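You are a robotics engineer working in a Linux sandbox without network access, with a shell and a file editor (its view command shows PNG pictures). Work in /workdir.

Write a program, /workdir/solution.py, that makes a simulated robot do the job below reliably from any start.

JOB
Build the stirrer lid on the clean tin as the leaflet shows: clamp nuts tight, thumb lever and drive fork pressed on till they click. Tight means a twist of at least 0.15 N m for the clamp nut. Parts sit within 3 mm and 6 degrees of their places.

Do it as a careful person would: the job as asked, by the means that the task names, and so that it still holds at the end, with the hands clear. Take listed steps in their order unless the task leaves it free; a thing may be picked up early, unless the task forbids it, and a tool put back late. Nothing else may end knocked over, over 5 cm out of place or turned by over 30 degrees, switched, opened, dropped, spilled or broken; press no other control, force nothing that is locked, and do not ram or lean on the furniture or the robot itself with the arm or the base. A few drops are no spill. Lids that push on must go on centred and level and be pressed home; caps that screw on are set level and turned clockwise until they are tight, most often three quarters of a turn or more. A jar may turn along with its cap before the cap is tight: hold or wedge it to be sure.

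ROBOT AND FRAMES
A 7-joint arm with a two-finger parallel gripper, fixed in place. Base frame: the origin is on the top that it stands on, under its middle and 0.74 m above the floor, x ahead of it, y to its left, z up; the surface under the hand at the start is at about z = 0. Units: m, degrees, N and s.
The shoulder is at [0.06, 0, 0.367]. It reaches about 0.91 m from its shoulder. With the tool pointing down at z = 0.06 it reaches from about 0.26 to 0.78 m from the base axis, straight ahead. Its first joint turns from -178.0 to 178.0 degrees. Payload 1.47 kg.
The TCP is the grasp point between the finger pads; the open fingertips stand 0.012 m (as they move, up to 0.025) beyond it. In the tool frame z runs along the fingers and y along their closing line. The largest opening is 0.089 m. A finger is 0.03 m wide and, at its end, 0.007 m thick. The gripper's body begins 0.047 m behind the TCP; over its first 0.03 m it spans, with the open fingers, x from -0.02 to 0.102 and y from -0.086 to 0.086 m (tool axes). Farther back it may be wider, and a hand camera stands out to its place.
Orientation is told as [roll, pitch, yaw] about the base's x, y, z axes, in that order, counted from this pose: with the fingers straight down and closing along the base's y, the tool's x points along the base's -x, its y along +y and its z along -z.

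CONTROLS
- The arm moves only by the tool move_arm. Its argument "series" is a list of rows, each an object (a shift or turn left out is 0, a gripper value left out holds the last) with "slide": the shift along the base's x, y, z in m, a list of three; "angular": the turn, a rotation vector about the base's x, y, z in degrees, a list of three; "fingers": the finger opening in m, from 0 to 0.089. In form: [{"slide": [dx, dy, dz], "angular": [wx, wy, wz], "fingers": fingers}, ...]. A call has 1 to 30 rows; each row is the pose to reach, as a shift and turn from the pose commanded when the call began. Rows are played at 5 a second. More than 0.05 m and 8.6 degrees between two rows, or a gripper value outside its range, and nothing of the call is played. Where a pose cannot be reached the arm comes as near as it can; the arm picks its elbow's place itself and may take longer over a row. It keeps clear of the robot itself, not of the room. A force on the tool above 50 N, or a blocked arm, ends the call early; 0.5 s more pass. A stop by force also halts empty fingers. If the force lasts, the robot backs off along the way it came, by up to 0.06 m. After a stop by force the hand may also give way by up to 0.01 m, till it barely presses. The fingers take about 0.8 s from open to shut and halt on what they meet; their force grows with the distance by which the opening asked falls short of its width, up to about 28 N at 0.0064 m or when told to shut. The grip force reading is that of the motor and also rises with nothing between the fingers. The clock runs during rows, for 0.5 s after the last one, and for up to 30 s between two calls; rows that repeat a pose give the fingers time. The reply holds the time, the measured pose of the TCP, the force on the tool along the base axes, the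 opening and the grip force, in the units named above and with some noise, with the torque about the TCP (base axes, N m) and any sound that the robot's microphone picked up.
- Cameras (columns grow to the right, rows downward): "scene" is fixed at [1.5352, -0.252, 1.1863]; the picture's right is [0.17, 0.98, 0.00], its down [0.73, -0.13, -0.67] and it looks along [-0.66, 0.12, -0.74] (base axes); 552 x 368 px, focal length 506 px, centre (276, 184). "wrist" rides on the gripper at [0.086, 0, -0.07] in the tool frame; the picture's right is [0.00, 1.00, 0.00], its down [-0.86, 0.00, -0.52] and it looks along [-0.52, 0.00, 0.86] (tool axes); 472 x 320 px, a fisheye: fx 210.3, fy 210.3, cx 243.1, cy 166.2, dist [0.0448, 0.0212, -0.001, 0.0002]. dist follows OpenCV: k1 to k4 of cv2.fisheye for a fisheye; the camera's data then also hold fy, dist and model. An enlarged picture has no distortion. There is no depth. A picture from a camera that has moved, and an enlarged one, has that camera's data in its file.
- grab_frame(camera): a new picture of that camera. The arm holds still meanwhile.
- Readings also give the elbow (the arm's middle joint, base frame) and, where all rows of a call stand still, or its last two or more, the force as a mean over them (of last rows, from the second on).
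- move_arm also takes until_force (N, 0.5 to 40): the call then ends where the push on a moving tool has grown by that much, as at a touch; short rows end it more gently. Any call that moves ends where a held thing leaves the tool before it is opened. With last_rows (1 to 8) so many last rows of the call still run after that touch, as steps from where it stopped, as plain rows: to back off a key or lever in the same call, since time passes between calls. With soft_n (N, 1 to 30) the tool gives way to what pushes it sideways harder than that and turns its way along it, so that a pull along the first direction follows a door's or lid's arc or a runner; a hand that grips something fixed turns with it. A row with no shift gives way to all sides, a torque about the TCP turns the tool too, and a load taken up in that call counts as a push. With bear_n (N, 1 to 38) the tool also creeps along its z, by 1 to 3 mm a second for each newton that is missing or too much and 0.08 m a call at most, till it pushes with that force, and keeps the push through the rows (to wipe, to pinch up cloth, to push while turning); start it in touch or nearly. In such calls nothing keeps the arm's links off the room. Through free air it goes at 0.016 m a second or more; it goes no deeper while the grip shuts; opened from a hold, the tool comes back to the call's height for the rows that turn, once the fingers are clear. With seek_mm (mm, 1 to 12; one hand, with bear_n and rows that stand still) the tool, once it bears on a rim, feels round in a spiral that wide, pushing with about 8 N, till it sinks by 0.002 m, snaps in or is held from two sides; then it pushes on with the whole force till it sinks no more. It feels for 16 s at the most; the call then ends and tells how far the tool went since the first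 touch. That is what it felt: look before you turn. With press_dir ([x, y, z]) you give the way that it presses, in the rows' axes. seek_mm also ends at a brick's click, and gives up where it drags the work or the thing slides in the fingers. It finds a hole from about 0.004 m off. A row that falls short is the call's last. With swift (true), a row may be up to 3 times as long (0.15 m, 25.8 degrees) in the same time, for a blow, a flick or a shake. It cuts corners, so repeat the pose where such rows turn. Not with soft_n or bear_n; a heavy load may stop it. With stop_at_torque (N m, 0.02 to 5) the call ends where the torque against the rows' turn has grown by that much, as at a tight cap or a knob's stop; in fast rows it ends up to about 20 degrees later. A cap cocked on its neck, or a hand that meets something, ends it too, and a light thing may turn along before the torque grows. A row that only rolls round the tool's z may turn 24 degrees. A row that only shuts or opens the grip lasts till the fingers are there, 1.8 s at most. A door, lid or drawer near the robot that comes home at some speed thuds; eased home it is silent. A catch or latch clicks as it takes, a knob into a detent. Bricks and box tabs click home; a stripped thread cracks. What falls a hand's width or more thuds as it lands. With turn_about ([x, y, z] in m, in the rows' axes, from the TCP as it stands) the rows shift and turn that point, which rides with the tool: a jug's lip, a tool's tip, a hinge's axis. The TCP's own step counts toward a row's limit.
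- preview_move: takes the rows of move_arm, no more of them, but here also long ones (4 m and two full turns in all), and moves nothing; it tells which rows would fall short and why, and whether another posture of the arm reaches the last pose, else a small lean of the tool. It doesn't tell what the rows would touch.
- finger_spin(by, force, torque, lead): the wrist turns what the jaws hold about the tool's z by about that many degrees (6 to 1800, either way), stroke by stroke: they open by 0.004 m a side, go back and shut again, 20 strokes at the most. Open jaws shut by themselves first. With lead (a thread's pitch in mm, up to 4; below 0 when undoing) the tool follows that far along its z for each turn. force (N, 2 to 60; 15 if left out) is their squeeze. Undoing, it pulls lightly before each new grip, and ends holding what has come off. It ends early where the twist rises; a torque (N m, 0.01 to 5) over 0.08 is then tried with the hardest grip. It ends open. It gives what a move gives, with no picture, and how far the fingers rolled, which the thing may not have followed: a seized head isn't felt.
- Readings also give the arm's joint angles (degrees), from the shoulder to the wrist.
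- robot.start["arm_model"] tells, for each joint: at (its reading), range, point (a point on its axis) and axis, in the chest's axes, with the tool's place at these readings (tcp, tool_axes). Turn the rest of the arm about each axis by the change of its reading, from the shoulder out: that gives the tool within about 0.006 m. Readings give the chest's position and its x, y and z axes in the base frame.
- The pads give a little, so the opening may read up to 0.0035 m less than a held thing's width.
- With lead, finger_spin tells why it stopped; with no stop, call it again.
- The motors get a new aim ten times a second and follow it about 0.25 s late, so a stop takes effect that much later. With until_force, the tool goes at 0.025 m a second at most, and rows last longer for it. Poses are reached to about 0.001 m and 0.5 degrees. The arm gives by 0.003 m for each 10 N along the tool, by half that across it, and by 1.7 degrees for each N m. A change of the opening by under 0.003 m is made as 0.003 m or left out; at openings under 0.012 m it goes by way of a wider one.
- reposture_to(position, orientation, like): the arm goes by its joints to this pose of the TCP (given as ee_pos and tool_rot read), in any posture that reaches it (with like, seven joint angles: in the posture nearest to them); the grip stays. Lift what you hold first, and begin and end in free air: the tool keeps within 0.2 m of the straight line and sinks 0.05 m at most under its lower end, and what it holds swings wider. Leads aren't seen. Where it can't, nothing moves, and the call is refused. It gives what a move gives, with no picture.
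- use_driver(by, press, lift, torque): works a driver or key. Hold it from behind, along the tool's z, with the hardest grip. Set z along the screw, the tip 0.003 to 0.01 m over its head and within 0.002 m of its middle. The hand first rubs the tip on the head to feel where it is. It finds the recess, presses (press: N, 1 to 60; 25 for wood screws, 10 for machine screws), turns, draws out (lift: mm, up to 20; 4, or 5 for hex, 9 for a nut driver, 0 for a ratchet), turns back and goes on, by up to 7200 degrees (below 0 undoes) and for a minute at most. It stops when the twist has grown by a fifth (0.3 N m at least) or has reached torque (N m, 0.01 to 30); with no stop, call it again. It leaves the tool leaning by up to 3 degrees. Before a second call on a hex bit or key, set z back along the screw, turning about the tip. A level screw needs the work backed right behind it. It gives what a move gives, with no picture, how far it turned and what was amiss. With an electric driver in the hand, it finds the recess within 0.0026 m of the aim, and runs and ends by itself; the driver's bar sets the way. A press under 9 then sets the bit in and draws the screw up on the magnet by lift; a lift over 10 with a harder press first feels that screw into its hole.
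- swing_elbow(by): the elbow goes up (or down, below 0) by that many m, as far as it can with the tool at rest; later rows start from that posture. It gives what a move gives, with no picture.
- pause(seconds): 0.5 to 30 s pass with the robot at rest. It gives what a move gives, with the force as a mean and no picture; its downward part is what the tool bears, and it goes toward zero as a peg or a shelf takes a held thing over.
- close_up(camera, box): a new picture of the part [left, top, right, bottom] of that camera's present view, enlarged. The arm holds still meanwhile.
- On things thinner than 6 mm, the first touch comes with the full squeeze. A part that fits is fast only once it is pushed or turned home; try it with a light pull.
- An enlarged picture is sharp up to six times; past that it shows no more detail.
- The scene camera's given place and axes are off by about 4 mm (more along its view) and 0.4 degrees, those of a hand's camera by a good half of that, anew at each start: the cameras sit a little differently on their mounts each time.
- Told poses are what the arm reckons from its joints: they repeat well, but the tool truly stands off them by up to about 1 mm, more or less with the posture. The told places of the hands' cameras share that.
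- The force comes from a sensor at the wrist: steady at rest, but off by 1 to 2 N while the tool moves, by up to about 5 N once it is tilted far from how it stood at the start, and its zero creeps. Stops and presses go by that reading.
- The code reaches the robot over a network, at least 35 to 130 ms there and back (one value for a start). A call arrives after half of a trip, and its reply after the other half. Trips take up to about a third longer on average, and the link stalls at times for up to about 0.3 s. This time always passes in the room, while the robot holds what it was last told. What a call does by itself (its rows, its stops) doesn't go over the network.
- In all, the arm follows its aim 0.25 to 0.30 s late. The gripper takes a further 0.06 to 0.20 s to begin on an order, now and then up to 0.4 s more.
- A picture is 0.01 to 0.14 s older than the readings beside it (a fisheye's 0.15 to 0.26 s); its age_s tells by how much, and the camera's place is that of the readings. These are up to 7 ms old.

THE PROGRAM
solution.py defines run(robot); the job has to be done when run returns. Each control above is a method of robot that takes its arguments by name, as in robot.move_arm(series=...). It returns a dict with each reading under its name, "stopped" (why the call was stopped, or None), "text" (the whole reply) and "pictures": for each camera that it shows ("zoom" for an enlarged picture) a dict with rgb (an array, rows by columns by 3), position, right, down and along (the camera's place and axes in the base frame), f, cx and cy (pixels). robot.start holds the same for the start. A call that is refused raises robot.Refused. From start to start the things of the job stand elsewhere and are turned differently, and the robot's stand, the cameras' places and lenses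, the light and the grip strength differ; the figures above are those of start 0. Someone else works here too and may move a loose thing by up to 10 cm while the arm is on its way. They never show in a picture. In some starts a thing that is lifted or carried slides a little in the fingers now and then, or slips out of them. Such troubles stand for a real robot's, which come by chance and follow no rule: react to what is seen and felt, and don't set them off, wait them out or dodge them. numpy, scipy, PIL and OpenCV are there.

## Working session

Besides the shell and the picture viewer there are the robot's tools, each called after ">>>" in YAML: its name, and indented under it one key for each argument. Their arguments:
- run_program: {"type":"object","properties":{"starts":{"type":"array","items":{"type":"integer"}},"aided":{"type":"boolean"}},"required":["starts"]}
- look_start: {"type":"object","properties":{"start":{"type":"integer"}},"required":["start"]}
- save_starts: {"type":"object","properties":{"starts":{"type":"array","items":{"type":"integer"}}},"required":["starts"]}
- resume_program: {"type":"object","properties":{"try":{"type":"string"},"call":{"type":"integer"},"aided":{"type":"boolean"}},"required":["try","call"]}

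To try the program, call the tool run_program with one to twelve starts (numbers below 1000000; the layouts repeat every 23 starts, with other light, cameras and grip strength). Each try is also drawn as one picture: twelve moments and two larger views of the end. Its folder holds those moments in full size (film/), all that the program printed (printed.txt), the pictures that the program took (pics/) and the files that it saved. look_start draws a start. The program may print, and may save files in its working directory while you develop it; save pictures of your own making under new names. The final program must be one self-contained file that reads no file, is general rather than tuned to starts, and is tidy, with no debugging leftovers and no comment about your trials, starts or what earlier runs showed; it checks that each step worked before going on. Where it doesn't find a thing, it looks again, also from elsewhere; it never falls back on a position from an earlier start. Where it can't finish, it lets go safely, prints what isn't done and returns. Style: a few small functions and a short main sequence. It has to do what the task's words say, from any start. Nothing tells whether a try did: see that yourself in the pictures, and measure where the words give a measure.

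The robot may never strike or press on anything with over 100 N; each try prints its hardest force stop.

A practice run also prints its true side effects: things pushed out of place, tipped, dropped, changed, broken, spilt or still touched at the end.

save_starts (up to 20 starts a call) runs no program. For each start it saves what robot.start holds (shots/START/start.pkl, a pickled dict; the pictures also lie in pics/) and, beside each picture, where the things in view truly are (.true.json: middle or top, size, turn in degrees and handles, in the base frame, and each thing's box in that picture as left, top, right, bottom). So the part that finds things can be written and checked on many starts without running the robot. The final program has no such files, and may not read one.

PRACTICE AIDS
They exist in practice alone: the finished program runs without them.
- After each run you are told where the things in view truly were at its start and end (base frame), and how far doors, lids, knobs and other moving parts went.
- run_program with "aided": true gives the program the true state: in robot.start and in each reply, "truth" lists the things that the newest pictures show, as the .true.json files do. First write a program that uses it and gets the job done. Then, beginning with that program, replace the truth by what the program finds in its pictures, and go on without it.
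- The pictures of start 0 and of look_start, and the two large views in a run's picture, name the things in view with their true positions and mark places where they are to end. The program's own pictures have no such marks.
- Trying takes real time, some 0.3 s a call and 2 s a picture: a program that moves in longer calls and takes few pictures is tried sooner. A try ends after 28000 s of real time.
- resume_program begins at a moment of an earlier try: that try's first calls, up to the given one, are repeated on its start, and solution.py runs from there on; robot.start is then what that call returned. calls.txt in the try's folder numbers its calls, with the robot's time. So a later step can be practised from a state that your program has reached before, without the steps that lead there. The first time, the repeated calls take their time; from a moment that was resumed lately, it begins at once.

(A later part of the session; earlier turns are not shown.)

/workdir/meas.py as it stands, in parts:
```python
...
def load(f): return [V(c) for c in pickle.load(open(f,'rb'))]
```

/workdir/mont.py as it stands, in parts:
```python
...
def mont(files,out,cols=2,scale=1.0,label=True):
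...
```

```bash
cd /workdir && ls -la && ls src dev_runs runs && cat build.py && cat src/a_geom.py && cat src/b_models.py
```

```text
total 120
drwxr-xr-x 10 agent agent  4096 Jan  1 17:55 .
drwxr-xr-x 22 root  root   4096 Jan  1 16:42 ..
drwxr-xr-x  2 agent agent  4096 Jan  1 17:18 __pycache__
-rw-r--r--  1 agent agent   272 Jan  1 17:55 build.py
-rw-r--r--  1 agent agent 17387 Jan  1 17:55 core.py
-rw-r--r--  1 agent agent  1222 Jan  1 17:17 dev.py
drwxr-xr-x  2 agent agent  4096 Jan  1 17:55 dev_runs
-rw-r--r--  1 agent agent  5499 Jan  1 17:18 lib0.py
-rw-r--r--  1 agent agent  1484 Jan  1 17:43 m1.py
-rw-r--r--  1 agent agent  2075 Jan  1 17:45 m2.py
-rw-r--r--  1 agent agent  4989 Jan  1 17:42 meas.py
-rw-r--r--  1 agent agent   723 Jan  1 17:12 mont.py
drwxr-xr-x  2 agent agent  4096 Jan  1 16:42 pics
drwxr-xr-x 10 agent agent  4096 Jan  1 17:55 runs
drwxr-xr-x 14 agent agent  4096 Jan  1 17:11 shots
-rw-r--r--  1 agent agent 18061 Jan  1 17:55 solution.py
drwxr-xr-x  2 agent agent  4096 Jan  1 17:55 src
drwxr-xr-x  3 agent agent  4096 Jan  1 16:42 start0
drwxr-xr-x  2 agent agent  4096 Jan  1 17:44 tmp
dev_runs:
over.py

runs:
002_start0
003_start2
004_start2
005_start1
005_start6
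006_start1
006_start6
007_start10

src:
a_geom.py
b_models.py
c_vision.py
d_arm.py
import sys,glob
s=''.join(open(f).read() for f in sorted(glob.glob('/workdir/src/*.py')))
open('/workdir/core.py','w').write(s)
if len(sys.argv)>1: s+='\n\n'+''.join(open(f'/workdir/dev_runs/{n}.py').read() for n in sys.argv[1:])
open('/workdir/solution.py','w').write(s)
import itertools
from dataclasses import dataclass, field
from functools import lru_cache

import cv2
import numpy as np
from numpy.linalg import inv, norm
from scipy.spatial.transform import Rotation

# Lengths are in mm and angles in degrees; a pose is a 4 x 4 matrix.

X, Y, Z = np.eye(3)


def pose(place=(0, 0, 0), turn=(0, 0, 0)):
    """Pose from a place and a rotation vector."""
    T = np.eye(4)
    T[:3, :3] = Rotation.from_rotvec(np.radians(turn)).as_matrix()
    T[:3, 3] = place
    return T


def turned(axis, angle):
    return pose(turn=axis * angle)


def turn_of(T):
    return np.degrees(Rotation.from_matrix(T[..., :3, :3]).as_rotvec())


def carry(T, points):
    return points @ T[:3, :3].T + T[:3, 3]


def unit(v):
    return v / (norm(v, axis=-1, keepdims=True) + 1e-12)


# ---------------------------------------------------------------- shapes

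def box(x, y, z, corner=0.0, frame=np.eye(4), sign=1):
    """A block over three ranges, with rounded upright corners; sign -1 cuts it away."""
    low, high = np.transpose([x, y, z])
    return frame @ pose((low + high) / 2), np.abs(high - low) / 2, corner, sign


def rod(radius, z, x=0.0, y=0.0, frame=np.eye(4), sign=1):
    return box((x - radius, x + radius), (y - radius, y + radius), z, radius, frame, sign)


def outline(half, corner, step):
    """Points round a rounded rectangle, and their outward normals."""
    points, normals = [], []
    for k, (sx, sy) in enumerate([(1, 1), (-1, 1), (-1, -1), (1, -1)]):
        centre = (half[:2] - corner) * (sx, sy)
        arc = (np.arange(n := round(1.57 * corner / step)) + 0.5) / max(n, 1)
        for a in (k + arc) * np.pi / 2:
            normals.append((np.cos(a), np.sin(a)))
            points.append(centre + corner * np.array(normals[-1]))
        out = np.array([(0, 1), (-1, 0), (0, -1), (1, 0)][k])
        length = 2 * (half[k % 2] - corner)
        for s in (np.arange(n := int(np.ceil(length / step - 1e-6))) + 0.5) / max(n, 1):
            normals.append(out)
            points.append(centre + corner * out + s * length * np.array([-out[1], out[0]]))
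    return np.pad(np.reshape(points, (-1, 2)), ((0, 0), (0, 1))), np.pad(np.reshape(normals, (-1, 2)), ((0, 0), (0, 1)))


class Shape:
    """A union of blocks, less the cut ones. It knows its distance field and its edges."""

    def __init__(self, *blocks, step=2.0):
        frames, halves, corners, signs = map(np.array, zip(*blocks))
        self.blocks, self.step = blocks, step
        self.into = inv(frames).astype(np.float32)
        self.half, self.corner, self.solid = halves.astype(np.float32), corners.astype(np.float32), signs > 0
        rims, uprights = [], []
        for T, half, corner, sign in blocks:
            R = T[:3, :3]
            points, normals = outline(half, corner, step)
            for end in (-1, 1):
                rims.append(np.hstack([carry(T, points + end * half[2] * Z), normals @ R.T,
                                       np.tile(end * R[:, 2], (len(points), 1))]))
            count = int(np.ceil(2 * half[2] / step))
            centres = {(sx * (half[0] - corner) + 0.0, sy * (half[1] - corner) + 0.0) for sx in (-1, 1) for sy in (-1, 1)}
            for (x, y), z in itertools.product(centres, (np.arange(count) + 0.5) / count * 2 - 1):
                if corner == 0:
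                    rims.append([np.r_[carry(T, np.array([x, y, z * half[2]])), R[:, 0], R[:, 1]]])
                elif sign > 0:
                    uprights.append(np.r_[carry(T, np.array([x, y, z * half[2]])), R[:, 2], corner])
        point, a, b = np.split(np.vstack(rims), 3, axis=1)
        filled = sum(self.distance(point + 0.2 * (i * a + j * b)) < 0 for i in (-1, 1) for j in (-1, 1))
        self.points, self.tangents = point[filled % 2 == 1], np.cross(a, b)[filled % 2 == 1]
        self.uprights = np.reshape(uprights, (-1, 7))

    def distance(self, points):
        """Signed distance, a little short of the true one off the corners."""
        p = np.reshape(points, (-1, 3)).astype(np.float32).T
        q = np.abs(self.into[:, :3, :3] @ p + self.into[:, :3, 3:]) - self.half[..., None]
        r = self.corner[:, None]
        x, y = q[:, 0] + r, q[:, 1] + r
        d = np.maximum(np.hypot(np.maximum(x, 0), np.maximum(y, 0)) + np.minimum(np.maximum(x, y), 0) - r, q[:, 2])
        d = np.maximum(d[self.solid].min(0), -d[~self.solid].min(0, initial=np.inf))
        return d.reshape(np.shape(points)[:-1])

    def hides(self, points, eye):
        """Which of the points this shape covers as seen from the eye."""
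        rays = eye - points
        length = norm(rays, axis=1)
        hidden, gone, live = np.zeros(len(points), bool), np.full(len(points), 0.6), np.arange(len(points))
        while len(live):
            d = self.distance(points[live] + rays[live] * (gone / length)[live, None])
            hidden[live] = d < -0.08
            gone[live] += np.maximum(d, np.minimum(0.5 * gone[live], 3))
            live = live[~hidden[live] & (gone[live] < length[live])]
        return hidden

    def edges(self, eye):
        """The edge points and their directions that are seen from the eye."""
        centre, axis, radius = np.split(self.uprights, [3, 6], axis=1)
        toward = eye - centre
        toward -= axis * np.sum(toward * axis, 1, keepdims=True)
        cos = np.minimum(radius / norm(toward, axis=1, keepdims=True), 1)
        sides = np.vstack([centre + radius * (cos * unit(toward) + s * np.sqrt(1 - cos ** 2) * unit(np.cross(axis, toward)))
                           for s in (-1, 1)])
        bare = self.distance(sides) > -0.02
        points = np.vstack([self.points, sides[bare]])
        tangents = np.vstack([self.tangents, np.vstack([axis, axis])[bare]])
        seen = ~self.hides(points, eye) & (np.abs(np.sum(unit(eye - points) * tangents, 1)) < 0.97)
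        return points[seen], tangents[seen]


FINGERTIP = 25.0  # how far the nearly shut fingertips stand beyond the TCP


def fingertip(opening):
    return FINGERTIP - 56.3 + np.sqrt(56.3 ** 2 - (opening / 2 - 8.5) ** 2)


@lru_cache(None)
def hand_shape(opening):
    """The hand in the tool frame; all but the fingers is drawn a little too large."""
    tip, y = fingertip(opening), opening / 2
    fingers = [box(x, (s * (y + y0), s * (y + y1)), z) for s in (-1, 1) for x, y0, y1, z in [
        ((-16, 16), 0, 7, (tip - 41, tip)), ((-8.5, 8.5), 5, 13.5, (tip - 41, tip - 8)),
        ((-15, 15), 1, 19, (-50, tip - 40)), ((-9, 9), 10, 36, (-60, tip - 48))]]
    return Shape(*fingers, box((-9, 9), (-55 - 0.75 * y, 55 + 0.75 * y), (-85, tip - 55)),
                 box((-28, 35), (-54, 54), (-90, -45), 12), box((-39, 41), (-55, 55), (-155, -90), 20),
                 box((-58, -30), (-28, 28), (-122, -77)), rod(45, (-290, -155)),
                 box((-15, 15), (-15, 15), (-28, 4), frame=pose((86, 0, -70), (0, -31, 0))),
                 box((35, 90), (-8, 8), (-135, -85)), step=6)


STUDS = [turned(Z, a) for a in (55, 125, -125, -55)]  # seen from the lid's middle, 44 mm out

JIG = Shape(box((-94.5, 115), (-75, 75), (0, 5.5)), rod(60, (5.5, 24)), rod(55.1, (24, 132)),
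            rod(51, (12, 132), sign=-1), box((65.6, 77.3), (-19.5, 19.5), (5.5, 130), 1.5),
            *[rod(2.5, (130, 146.5), 71.5, y) for y in (-15, 15)], step=4)
PADDLE = Shape(rod(49.3, (0, 5)), rod(43, (0, 5), sign=-1), rod(7.1, (5, 49)), rod(3.95, (49, 181)),
               *[box((7, 44.5), (-1, 1), (-19, 19), frame=turned(Z, a) @ pose((0, 0, 25), (20, 0, 0))) for a in (0, 180)],
               step=3)
LID = Shape(rod(50, (0, 10)), rod(57.8, (10, 13.8)), rod(12.75, (13.8, 32.3)), rod(4.45, (0, 32.3), sign=-1),
            box((-72.2, -19.7), (-16.6, 16.6), (13.8, 24.1)), box((-67.8, -23.4), (-13.55, 13.55), (19.9, 24.1), sign=-1),
            box((22.3, 37.5), (-7.6, 7.6), (13.8, 43.6), 1), box((26.3, 33.5), (-3.6, 3.6), (43.6, 52.7)),
            box((51.3, 124.2), (-10.6, 10.6), (10.2, 24.1), 2), rod(2.7, (24.1, 34.6), 61.9),
            *[rod(2.85, (13.8, 36.5), 44, frame=T) for T in STUDS],
            *[box((48, 56), (y - 1.2, y + 1.2), (13.8, 17), frame=T) for T in STUDS for y in (-10.5, 10.5)], step=2.5)
SEAL = Shape(rod(9.95, (0, 13.9)), rod(4.4, (0, 13.9), sign=-1), step=1.3)
CLAMP = Shape(box((-9, 21.8), (-7.85, 7.85), (0, 11.7)), box((15.7, 21.8), (-7.85, 7.85), (-11.7, 0)),
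              rod(3.6, (0, 11.7), sign=-1), step=1.6)
NUT = Shape(rod(7, (0, 13.6)), rod(11, (13.6, 27.2)), rod(3.1, (0, 11), sign=-1), step=1.3)
SLIDE = Shape(box((-20.8, 20.8), (-12.35, 12.35), (0, 4)), box((-6.8, 6.8), (-5.85, 5.85), (4, 23.8), 1.5), step=1.6)
SPRING = Shape(rod(6.7, (0, 17.8)), rod(5.4, (0, 17.8), sign=-1), step=1.3)
LEVER = Shape(box((-9.5, 72.1), (-8.85, 8.85), (0, 11.5), 2), box((-4.4, 4.4), (-4.4, 4.4), (0, 11.5), sign=-1))
FORK = Shape(rod(9, (0, 11)), rod(4.35, (0, 11), sign=-1), box((-23.8, 23.8), (-5.9, 5.9), (11, 18.9)),
             *[box((s * 17.3, s * 23.8), (-4.6, 4.6), (18.9, 29.2)) for s in (-1, 1)], step=1.6)
REST = Shape(box((-100, 100), (-13.5, 13.5), (0, 12)), step=4)
```

```bash
cd /workdir && cat src/c_vision.py && cat src/d_arm.py && cat dev_runs/over.py && cat meas.py && cat mont.py
```

```text
class Picture:
    def __init__(self, *args):
        self.args = args


# ---------------------------------------------------------------- the arm

DOWN = turned(Y, 180)  # the tool when tool_rot reads zero


class Kinematics:
    def __init__(self, start):
        model, chest = start["arm_model"], np.array(start["chest position"]) * 1000
        self.zero = np.radians(model["at"])
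        self.low, self.high = np.radians(model["range"]).T
        self.points, self.axes = np.array(model["point"]) * 1000 + chest, unit(np.array(model["axis"]))
        self.tool = pose(np.array(model["tcp"]) * 1000 + chest)
        self.tool[:3, :3] = np.transpose(model["tool_axes"])
        self.shoulder = self.points[0]

    def forward(self, joints):
        """For rows of joint angles (radians): the tool's poses, and the joints' places and axes."""
        R, shift, points, axes = np.eye(3), np.zeros((len(joints), 3)), [], []
        for point, axis, angle in zip(self.points, self.axes, (joints - self.zero).T[..., None, None]):
            points.append(R @ point + shift)
            axes.append(R @ axis + 0 * shift)
            K = np.cross(np.eye(3), axis)
            R = R @ (np.eye(3) + np.sin(angle) * K + (1 - np.cos(angle)) * (K @ K))
            shift = points[-1] - R @ point
        T = np.tile(np.eye(4), (len(joints), 1, 1))
        T[:, :3, :3], T[:, :3, 3] = R, shift
        return T @ self.tool, np.stack(points, 1), np.stack(axes, 1)

    def solve(self, poses, joints, rounds):
        """Damped least squares from the given joints; tells also which poses were reached with room to spare."""
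        ease = np.array([1, 1, 0.25, 1, 1, 1, 3])
        for _ in range(rounds):
            T, points, axes = self.forward(joints)
            error = np.hstack([poses[:, :3, 3] - T[:, :3, 3], 5 * turn_of(poses @ inv(T))])
            J = ease * np.concatenate([np.cross(axes, T[:, None, :3, 3] - points), 286 * axes], 2).transpose(0, 2, 1)
            Jt = J.transpose(0, 2, 1)
            step = ease * (Jt @ np.linalg.solve(J @ Jt + 300 * np.eye(6), error[..., None]))[..., 0]
            joints = joints + step / np.maximum(1, np.abs(step[:, :6]).max(1, keepdims=True) / 0.4)
            joints[:, 3] = np.maximum(joints[:, 3], np.radians(ELBOW_LIMIT))
        joints[:, 6] = (joints[:, 6] + np.pi) % (2 * np.pi) - np.pi
        spare = np.radians([10, 5, 10, 3, 10, 8, 8])
        inside = (joints > self.low + spare) & (joints < self.high - spare)
        return joints, (norm(error, axis=1) < 1) & inside.all(1) & (joints[:, 5] < np.radians(140))

    def postures(self, poses):
        """An elbow-up posture for each pose, and whether it reaches."""
        poses = np.reshape(poses, (-1, 4, 4))
        joints, found = np.zeros((len(poses), 7)), np.zeros(len(poses), bool)
        for wrist in (70, -50):
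            todo = np.flatnonzero(~found)
            if len(todo):
                seed = np.tile(np.radians([0, 20, 0, 100, 0, wrist, 0.0]), (len(todo), 1))
                away = poses[todo, :3, 3] - 200 * poses[todo, :3, 2] - self.shoulder
                seed[:, 0] = np.arctan2(away[:, 1], away[:, 0])
                slip = inv(self.forward(seed)[0]) @ poses[todo]
                seed[:, 6] = np.arctan2(slip[:, 1, 0] - slip[:, 0, 1], slip[:, 0, 0] + slip[:, 1, 1])
                joints[todo], found[todo] = self.solve(poses[todo], seed, 25)
                found[todo] &= np.abs(joints[todo, 4]) < np.radians(110)
        return joints, found


ELBOW_LIMIT = 36  # the elbow is kept bent by this much, short of the stretched arm
CAMERA = pose((86, 0, -70), (0, -31.16, 0)) @ turned(Z, 90)  # the nominal hand camera in the tool frame


def between(a, b, share):
    """The pose that lies this share of the straight way from a to b."""
    T = pose(turn=share * turn_of(b @ inv(a))) @ a
    T[:3, 3] = a[:3, 3] + share * (b[:3, 3] - a[:3, 3])
    return T


class Arm:
    """The robot's controls in mm and poses, with the last readings."""

    def __init__(self, robot):
        self.robot, self.model = robot, Kinematics(robot.start)
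        self.lens = robot.start["pictures"]["wrist"]
        self.mount = np.eye(4)  # where the hand camera truly sits, seen from its told pose
        self.note(robot.start)
        self.aim = self.pose

    def note(self, reply):
        self.reply, self.opening = reply, reply["width"] * 1000
        self.pose = pose(np.array(reply["ee_pos"]) * 1000)
        self.pose[:3, :3] = Rotation.from_euler("xyz", reply["tool_rot"], degrees=True).as_matrix() @ DOWN[:3, :3]
        self.joints = np.radians(reply["joint angles"])
        self.force = np.array(reply.get("mean force", reply["ft_force"]))
        return reply

    def line(self, goal, step=35.0, hold=2, opening=None, **options):
        """A straight move in rows of so many mm; tells why it stopped early, or None."""
        count = int(np.ceil(max(norm(goal[:3, 3] - self.aim[:3, 3]) / step, norm(turn_of(goal @ inv(self.aim))) / 7, 1)))
        way = [between(self.aim, goal, k / count) for k in range(1, count + 1)] + [goal] * hold
        for first in range(0, len(way), 30):
            rows = [{"slide": list((T[:3, 3] - self.aim[:3, 3]) / 1000), "angular": list(turn_of(T @ inv(self.aim)))}
                    for T in way[first:first + 30]]
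            if opening is not None:
                rows[0]["fingers"] = opening / 1000
            stopped = self.note(self.robot.move_arm(series=rows, **options))["stopped"]
            self.aim = way[first:first + 30][-1]
            if stopped:
                self.aim = self.pose
                return stopped
        return None

    def swing(self, goal, joints):
        """A move by the joints."""
        angles = Rotation.from_matrix((goal @ DOWN)[:3, :3]).as_euler("xyz", degrees=True)
        reply = self.robot.reposture_to(position=list(goal[:3, 3] / 1000), orientation=list(angles), like=list(np.degrees(joints)))
        self.note(reply)
        self.aim = self.pose if reply["stopped"] else goal
        return reply["stopped"]

    def grip(self, opening):
        self.note(self.robot.move_arm(series=[{"fingers": opening / 1000}]))

    def wait(self, seconds=0.5):
        self.note(self.robot.pause(seconds=seconds))

    def fisheye(self, x, y):
        """The pixel of the hand camera for the direction (x, y, 1)."""
        radius = max(np.hypot(x, y), 1e-9)
        angle = np.arctan(radius)
        scale = angle * np.polyval([*self.lens["dist"][::-1], 1], angle ** 2) / radius
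        return self.lens["cx"] + self.lens["f"] * scale * x, self.lens["cy"] + self.lens["fy"] * scale * y

    def photo(self, low, high, focal):
        """One flat picture of the directions from low to high, put together from close-ups."""
        low, high = np.array(low, float), np.array(high, float)
        size = np.maximum(np.round((high - low) * focal).astype(int), 16)
        counts = np.ceil(size / 500).astype(int)
        span = size / counts
        rows, columns = self.lens["rgb"].shape[:2]
        rgb = np.zeros((size[1], size[0], 3), np.uint8)
        for tile in itertools.product(*map(range, counts)):
            (x, y), half = low + (np.array(tile) + 0.5) * span / focal, 0.53 * span.max() / focal
            left, right = np.clip([self.fisheye(x - half, y)[0], self.fisheye(x + half, y)[0]], (0, 20), (columns - 20, columns))
            row = np.clip((self.fisheye(x - half, y)[1] + self.fisheye(x + half, y)[1]) / 2, 8, rows - 8)
            zoom = self.robot.close_up(camera="wrist", box=[left, row - 8, right, row + 8])["pictures"]["zoom"]
            (u0, v0), (u1, v1) = np.round([tile * span, np.add(tile, 1) * span]).astype(int)
            scale = zoom["f"] / focal
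            shift = (low + (np.array([u0, v0]) + 0.5) / focal) * zoom["f"] + (zoom["cx"] - 0.5, zoom["cy"] - 0.5)
            rgb[v0:v1, u0:u1] = cv2.warpAffine(zoom["rgb"], np.c_[scale * np.eye(2), shift], (u1 - u0, v1 - v0),
                                               flags=cv2.INTER_LINEAR | cv2.WARP_INVERSE_MAP, borderMode=cv2.BORDER_REPLICATE)
        told = pose(np.array(zoom["position"]) * 1000)
        told[:3, :3] = Rotation.from_matrix(np.transpose([zoom["right"], zoom["down"], zoom["along"]])).as_matrix()
        return Picture(rgb, told, self.mount, focal, -low * focal - 0.5, self.pose, self.opening)
import pickle,time
def run(robot):
    a=Arm(robot);L=[]
    T=a.pose.copy();T[2,3]=420;a.line(T)
    for az in (50,17,-17,-50):
        T=pose((60,0,0))@turned(Z,az)@pose((545,0,430))@turned(Y,-15)@turned(Z,180)@DOWN
        t=time.time();q,ok=a.model.postures(T);print(np.degrees(q).round(),ok,time.time()-t)
        print(a.swing(T,q[0]),a.pose[:3,3]-T[:3,3],turn_of(a.pose@inv(T)))
        for k in range(2):a.wait();print(a.pose[:3,3]-T[:3,3],turn_of(a.pose@inv(T)))
        t=time.time();p=a.photo((-.75,-.85),(.75,.55),700);print(time.time()-t);L.append(p.args)
        print(inv(a.pose)@p.args[1]-CAMERA if az==50 else '')
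    pickle.dump(L,open('over.pkl','wb'))
# development: joint fit of shape parameters, poses and camera mount
import sys,pickle
exec(open('/workdir/src/a_geom.py').read())
from mont import mont
class V:
    def __init__(s,c):
        R=np.array([c['right'],c['down'],c['along']]).T;u,_,vt=np.linalg.svd(R)
        s.T=np.eye(4);s.T[:3,:3]=u@vt;s.T[:3,3]=np.array(c['position'])*1000
        s.f=c['f'];s.c=np.array([c['cx'],c['cy']])-.5;s.rgb=c['rgb'];s.meta=c
        L=np.log(cv2.GaussianBlur(c['rgb'].astype(np.float32),(0,0),.8)+12)
        m=L.mean(2,keepdims=True);s.L=m+1.5*(L-m)
    def proj(s,P,fix=np.eye(4)):
        p=carry(inv(s.T@fix),P);return p[...,:2]/p[...,2:]*s.f+s.c
def match(v,uv,n,R):
    t=np.arange(-R-1,R+1.1,.5);tg=n[:,::-1]*[1,-1]
    prof=sum(cv2.remap(v.L,(uv[:,None]+t[None,:,None]*n[:,None]+k*tg[:,None]).astype(np.float32),None,cv2.INTER_LINEAR,borderMode=cv2.BORDER_REPLICATE) for k in(-1.5,0,1.5))/3
    g=norm(prof[:,2:]-prof[:,:-2],axis=2);t=t[1:-1]
    pk=(g[:,1:-1]>g[:,2:])&(g[:,1:-1]>=g[:,:-2])
    sc=np.where(pk,np.sqrt(g[:,1:-1])*np.exp(-.5*(t[1:-1]/(R*.7))**2),0);i=sc.argmax(1)+1;r=np.arange(len(i))
    a,b,c=g[r,i-1],g[r,i],g[r,i+1];off=t[i]+.25*(a-c)/np.minimum(a-2*b+c,-1e-9)
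    return off,np.where(sc.max(1)>0,np.clip((b-.015)/.06,0,1),0)
def draw(v,items,fix=np.eye(4),k=1,gamma=.7):
    im=cv2.resize((255*(v.rgb/255.)**gamma).astype(np.uint8),None,fx=k,fy=k,interpolation=cv2.INTER_CUBIC)
    for sh,T in items:
        P,_=sh.edges((inv(T)@v.T@fix)[:3,3])
        for u in (v.proj(carry(T,P),fix)+.5)*k-.5:
            if abs(u).max()<5000: cv2.circle(im,tuple(np.round(u*16).astype(int)),12,(0,255,0),-1,cv2.LINE_AA,4)
    return im
def corr(v,sh,T,fix,R):
    P,t=sh.edges((inv(T)@v.T@fix)[:3,3]);W=carry(T,P);uv=v.proj(W,fix);d=unit(v.proj(carry(T,P+.1*t),fix)-uv);n=d[:,::-1]*[1,-1]
    h,w=v.rgb.shape[:2];ok=(uv>4).all(1)&(uv<[w-5,h-5]).all(1)&(carry(inv(v.T@fix),W)[:,2]>10)
    P,uv,n=P[ok],uv[ok],n[ok]
    if not len(P):return P,uv,n,np.zeros(0),np.zeros(0)
    scale=v.f/carry(inv(v.T@fix),carry(T,P))[:,2]
    off,wt=match(v,uv,n,max(2,R*np.median(scale)))
    return P,uv+off[:,None]*n,n,wt,scale
def solve(groups,fix,free_fix=True,Rs=(4,3,2,1.5,1,.7,.5,.5),vb=True):
    """groups: dict(make, par(dict), free(list), T, dof(list of 6 idx), views)"""
    for R in Rs:
        rows=[];N=6+sum(len(g['dof'])+len(g['free']) for g in groups);o=6;H=np.zeros((N,N));b=np.zeros(N);res=[]
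        for g in groups:
            sh=g['make'](**g['par']);alts=[g['make'](**{**g['par'],k:g['par'][k]+.05}) for k in g['free']];g['o']=o;g['r']=[]
            for v in g['views']:
                P,m,n,w,sc=corr(v,sh,g['T'],fix,R)
                if not len(P):continue
                f=lambda P,T,F:np.sum((v.proj(carry(T,P),F)-m)*n,1)/sc
                r=f(P,g['T'],fix);J=np.zeros((len(r),N))
                for i in range(6):
                    e=np.eye(6)[i]*.01;D=pose(e[:3],e[3:])
                    if free_fix:J[:,i]=(f(P,g['T'],fix@D)-r)/.01
                    if i in g['dof']:J[:,o+g['dof'].index(i)]=(f(P,pose(g['T'][:3,3])@D@pose(-g['T'][:3,3])@g['T'],fix)-r)/.01
                for j,a in enumerate(alts):
                    Q=np.vstack([a.points,a.edges((inv(g['T'])@v.T@fix)[:3,3])[0]])
                    from scipy.spatial import cKDTree
                    dd,ii=cKDTree(Q).query(P);J[:,o+len(g['dof'])+j]=np.where(dd<.15,(f(Q[ii],g['T'],fix)-r)/.05,0)
                w=w/(1+(r/(R*.3))**2)**2;H+=J.T@(J*w[:,None]);b+=J.T@(w*r);g['r'].append(np.sqrt((w*r*r).sum()/(w.sum()+1e-9)))
            o+=len(g['dof'])+len(g['free'])
        x=-np.linalg.solve(H+np.eye(N)*.5,b);fix=fix@pose(x[:3],x[3:6])
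        for g in groups:
            e=np.zeros(6);e[g['dof']]=x[g['o']:g['o']+len(g['dof'])];g['T']=pose(g['T'][:3,3])@pose(e[:3],e[3:])@pose(-g['T'][:3,3])@g['T']
            for j,k in enumerate(g['free']):g['par'][k]+=x[g['o']+len(g['dof'])+j]
    if vb:
        print('fix',fix[:3,3].round(2),turn_of(fix).round(3))
        for g in groups:print(g['make'].__name__,g['T'][:3,3].round(2),Rotation.from_matrix(g['T'][:3,:3]).as_euler('xyz',degrees=True).round(2),{k:round(float(v),2) for k,v in g['par'].items()},np.round(np.mean(g['r']),3))
    return fix
def ortho(v,T,xr,yr,s,fix=np.eye(4),gamma=.6,grid=10):
    xs=np.arange(xr[0],xr[1],1/s);ys=np.arange(yr[0],yr[1],1/s);A,B=np.meshgrid(xs,ys)
    uv=v.proj(carry(T,np.stack([A,B,0*A],-1)),fix).astype(np.float32)
    im=(255*(cv2.remap(v.rgb,uv,None,cv2.INTER_CUBIC)/255.)**gamma).astype(np.uint8);o=im.copy()
    for x in range(int(np.ceil(xr[0]/grid))*grid,int(xr[1]),grid):
        u=int(round((x-xr[0])*s));cv2.line(o,(u,0),(u,9999),(0,255,255),1);cv2.putText(im,str(x),(u+1,10),0,.35,(255,0,0))
    for y in range(int(np.ceil(yr[0]/grid))*grid,int(yr[1]),grid):
        u=int(round((y-yr[0])*s));cv2.line(o,(0,u),(9999,u),(0,255,255),1);cv2.putText(im,str(y),(1,u-1),0,.35,(255,0,0))
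    return cv2.addWeighted(im,.8,o,.2,0)
def load(f): return [V(c) for c in pickle.load(open(f,'rb'))]
import sys
from PIL import Image, ImageDraw
def mont(files,out,cols=2,scale=1.0,label=True):
    ims=[Image.open(f).convert('RGB') if isinstance(f,str) else Image.fromarray(f) for f in files]
    ims=[i.resize((int(i.width*scale),int(i.height*scale)),Image.LANCZOS) for i in ims]
    w=max(i.width for i in ims);h=max(i.height for i in ims)
    rows=(len(ims)+cols-1)//cols
    M=Image.new('RGB',(w*cols,h*rows))
    for k,i in enumerate(ims):
        if label and isinstance(files[k],str): ImageDraw.Draw(i).text((2,2),files[k].split('/')[-1][:-4],fill=(255,255,0))
        M.paste(i,((k%cols)*w,(k//cols)*h))
    M.save(out)
if __name__=='__main__':
    mont(sys.argv[4:],sys.argv[1],int(sys.argv[2]),float(sys.argv[3]))
```

View /workdir/start0/pics/000_scene.png

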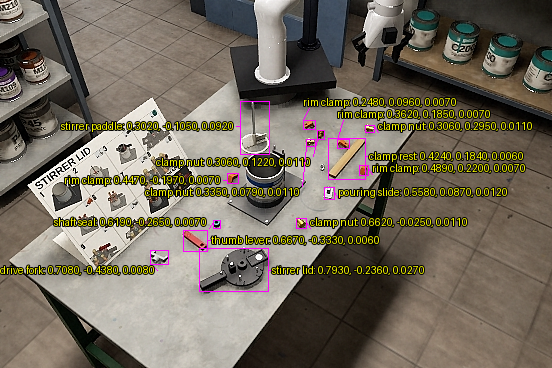

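```bash
cd /workdir && python -c "
import pickle,numpy as np
from mont import mont
L=pickle.load(open('runs/007_start10/over.pkl','rb'))
print([a[0].shape for a in L])
mont([a[0] for a in L],'tmp/o.png',2,.8)
mont(['runs/002_start0/pics/00%d_zoom.png'%k for k in (2,3,4,5)],'tmp/leaf.png',2,1.6)
"; cat runs/007_start10/printed.txt; cat shots/0/pics/*scene.true.json | head -c 5000
```

```text
[(980, 1050, 3), (980, 1050, 3), (980, 1050, 3), (980, 1050, 3)]
[[ 50.   1.   0. 104.  -0.  61.   0.]] [ True] 0.010957002639770508
None [0.48075272 0.8057785  0.4       ] [-0.2008104  -0.08374429 -0.05159521]
[ 0.28075272  0.1057785  -0.5       ] [-0.13872431 -0.00949065 -0.22579751]
[ 0.38075272  0.1057785  -0.5       ] [-0.13872431 -0.00949065 -0.22579751]
2.3065741062164307
[[ 1.73551394e-03 -5.41751759e-04  8.99926244e-04 -9.84643463e-02]
 [-1.50726630e-06  1.51200478e-03  8.53447059e-04  4.69054126e-01]
 [ 5.02165857e-05  8.99223623e-04  5.43085241e-04 -1.70621777e-01]
 [ 0.00000000e+00  0.00000000e+00  0.00000000e+00  0.00000000e+00]]
[[ 17.   1.   0. 104.  -0.  61.   0.]] [ True] 0.010246038436889648
None [ 0.513908   -0.94257907  0.3       ] [ 0.24810076  0.18015641 -0.02260695]
[ 0.313908   -0.24257907  0.3       ] [0.15541713 0.15226117 0.15159509]
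[ 0.313908   -0.24257907  0.3       ] [0.15541713 0.15226117 0.15159509]
2.4017117023468018

[[-17.   1.   0. 104.  -0.  61.   0.]] [ True] 0.010152101516723633
None [0.813908   1.44257907 0.2       ] [-0.15581521  0.15185377  0.14840455]
[0.713908   1.24257907 0.2       ] [-0.15581521  0.15185377  0.14840455]
[0.713908   1.24257907 0.2       ] [-0.15581521  0.15185377  0.14840455]
2.312133312225342

[[-50.   1.   0. 104.   0.  61.   0.]] [ True] 0.010699272155761719
None [ 0.18075272  0.7942215  -0.4       ] [ 0.13872431 -0.00949065  0.22579751]
[ 0.28075272  0.8942215  -0.4       ] [ 0.13872431 -0.00949065  0.22579751]
[ 0.28075272  0.8942215  -0.4       ] [ 0.13872431 -0.00949065  0.22579751]
2.247936964035034

{"time_s": 0.0, "things": [{"name": "stirrer paddle", "centre": [0.302, -0.105, 0.092], "size": [0.098, 0.098, 0.183], "yaw": 107.0, "tilt": 0, "foot_top_z": [0.0, 0.183], "box": [240, 101, 269, 154]}, {"name": "stirrer lid", "centre": [0.793, -0.236, 0.027], "size": [0.197, 0.116, 0.053], "yaw": -69.0, "tilt": 0, "foot_top_z": [0.0, 0.053], "box": [199, 248, 268, 291]}, {"name": "shaft seal", "centre": [0.619, -0.265, 0.007], "size": [0.02, 0.019, 0.014], "yaw": 160.0, "tilt": 0, "foot_top_z": [0.0, 0.014], "box": [213, 220, 220, 228]}, {"name": "rim clamp", "centre": [0.489, 0.22, 0.007], "size": [0.031, 0.016, 0.024], "yaw": -33.0, "tilt": 26, "foot_top_z": [-0.011, 0.024], "box": [359, 165, 368, 175]}, {"name": "rim clamp", "centre": [0.447, -0.197, 0.007], "size": [0.031, 0.016, 0.024], "yaw": -43.0, "tilt": 26, "foot_top_z": [-0.011, 0.024], "box": [227, 173, 238, 183]}, {"name": "rim clamp", "centre": [0.362, 0.185, 0.007], "size": [0.031, 0.016, 0.024], "yaw": -123.0, "tilt": 26, "foot_top_z": [-0.011, 0.024], "box": [337, 139, 349, 148]}, {"name": "rim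 clamp", "centre": [0.248, 0.096, 0.007], "size": [0.031, 0.016, 0.024], "yaw": 96.0, "tilt": 26, "foot_top_z": [-0.011, 0.024], "box": [303, 120, 315, 129]}, {"name": "pouring slide", "centre": [0.558, 0.087, 0.012], "size": [0.042, 0.025, 0.024], "yaw": 157.0, "tilt": 0, "foot_top_z": [0.0, 0.024], "box": [324, 187, 334, 199]}, {"name": "lever spring", "centre": [0.457, 0.092, 0.009], "size": [0.014, 0.014, 0.018], "yaw": 18.0, "tilt": 0, "foot_top_z": [0.0, 0.018]}, {"name": "clamp nut", "centre": [0.662, -0.025, 0.011], "size": [0.022, 0.022, 0.028], "yaw": -159.0, "tilt": 90, "foot_top_z": [0.0, 0.022], "box": [296, 218, 306, 228]}, {"name": "clamp nut", "centre": [0.306, 0.122, 0.011], "size": [0.022, 0.022, 0.028], "yaw": -26.0, "tilt": 90, "foot_top_z": [0.0, 0.022], "box": [317, 130, 324, 139]}, {"name": "clamp nut", "centre": [0.335, 0.079, 0.011], "size": [0.022, 0.022, 0.028], "yaw": 85.0, "tilt": 90, "foot_top_z": [0.0, 0.022], "box": [306, 139, 315, 146]}, {"name": "clamp nut", "centre": [0.306, 0.295, 0.011], "size": [0.022, 0.022, 0.028], "yaw": 63.0, "tilt": 90, "foot_top_z": [0.0, 0.022], "box": [365, 125, 374, 132]}, {"name": "thumb lever", "centre": [0.667, -0.333, 0.006], "size": [0.082, 0.018, 0.012], "yaw": -140.0, "tilt": 0, "foot_top_z": [0.0, 0.012], "box": [183, 230, 207, 251]}, {"name": "drive fork", "centre": [0.708, -0.438, 0.008], "size": [0.048, 0.017, 0.03], "yaw": -127.0, "tilt": 100, "foot_top_z": [-0.003, 0.019], "box": [150, 250, 168, 264]}, {"name": "clamp rest", "centre": [0.424, 0.184, 0.006], "size": [0.2, 0.027, 0.012], "yaw": 135.0, "tilt": 0, "foot_top_z": [0.0, 0.012], "box": [328, 138, 365, 179]}]}
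```

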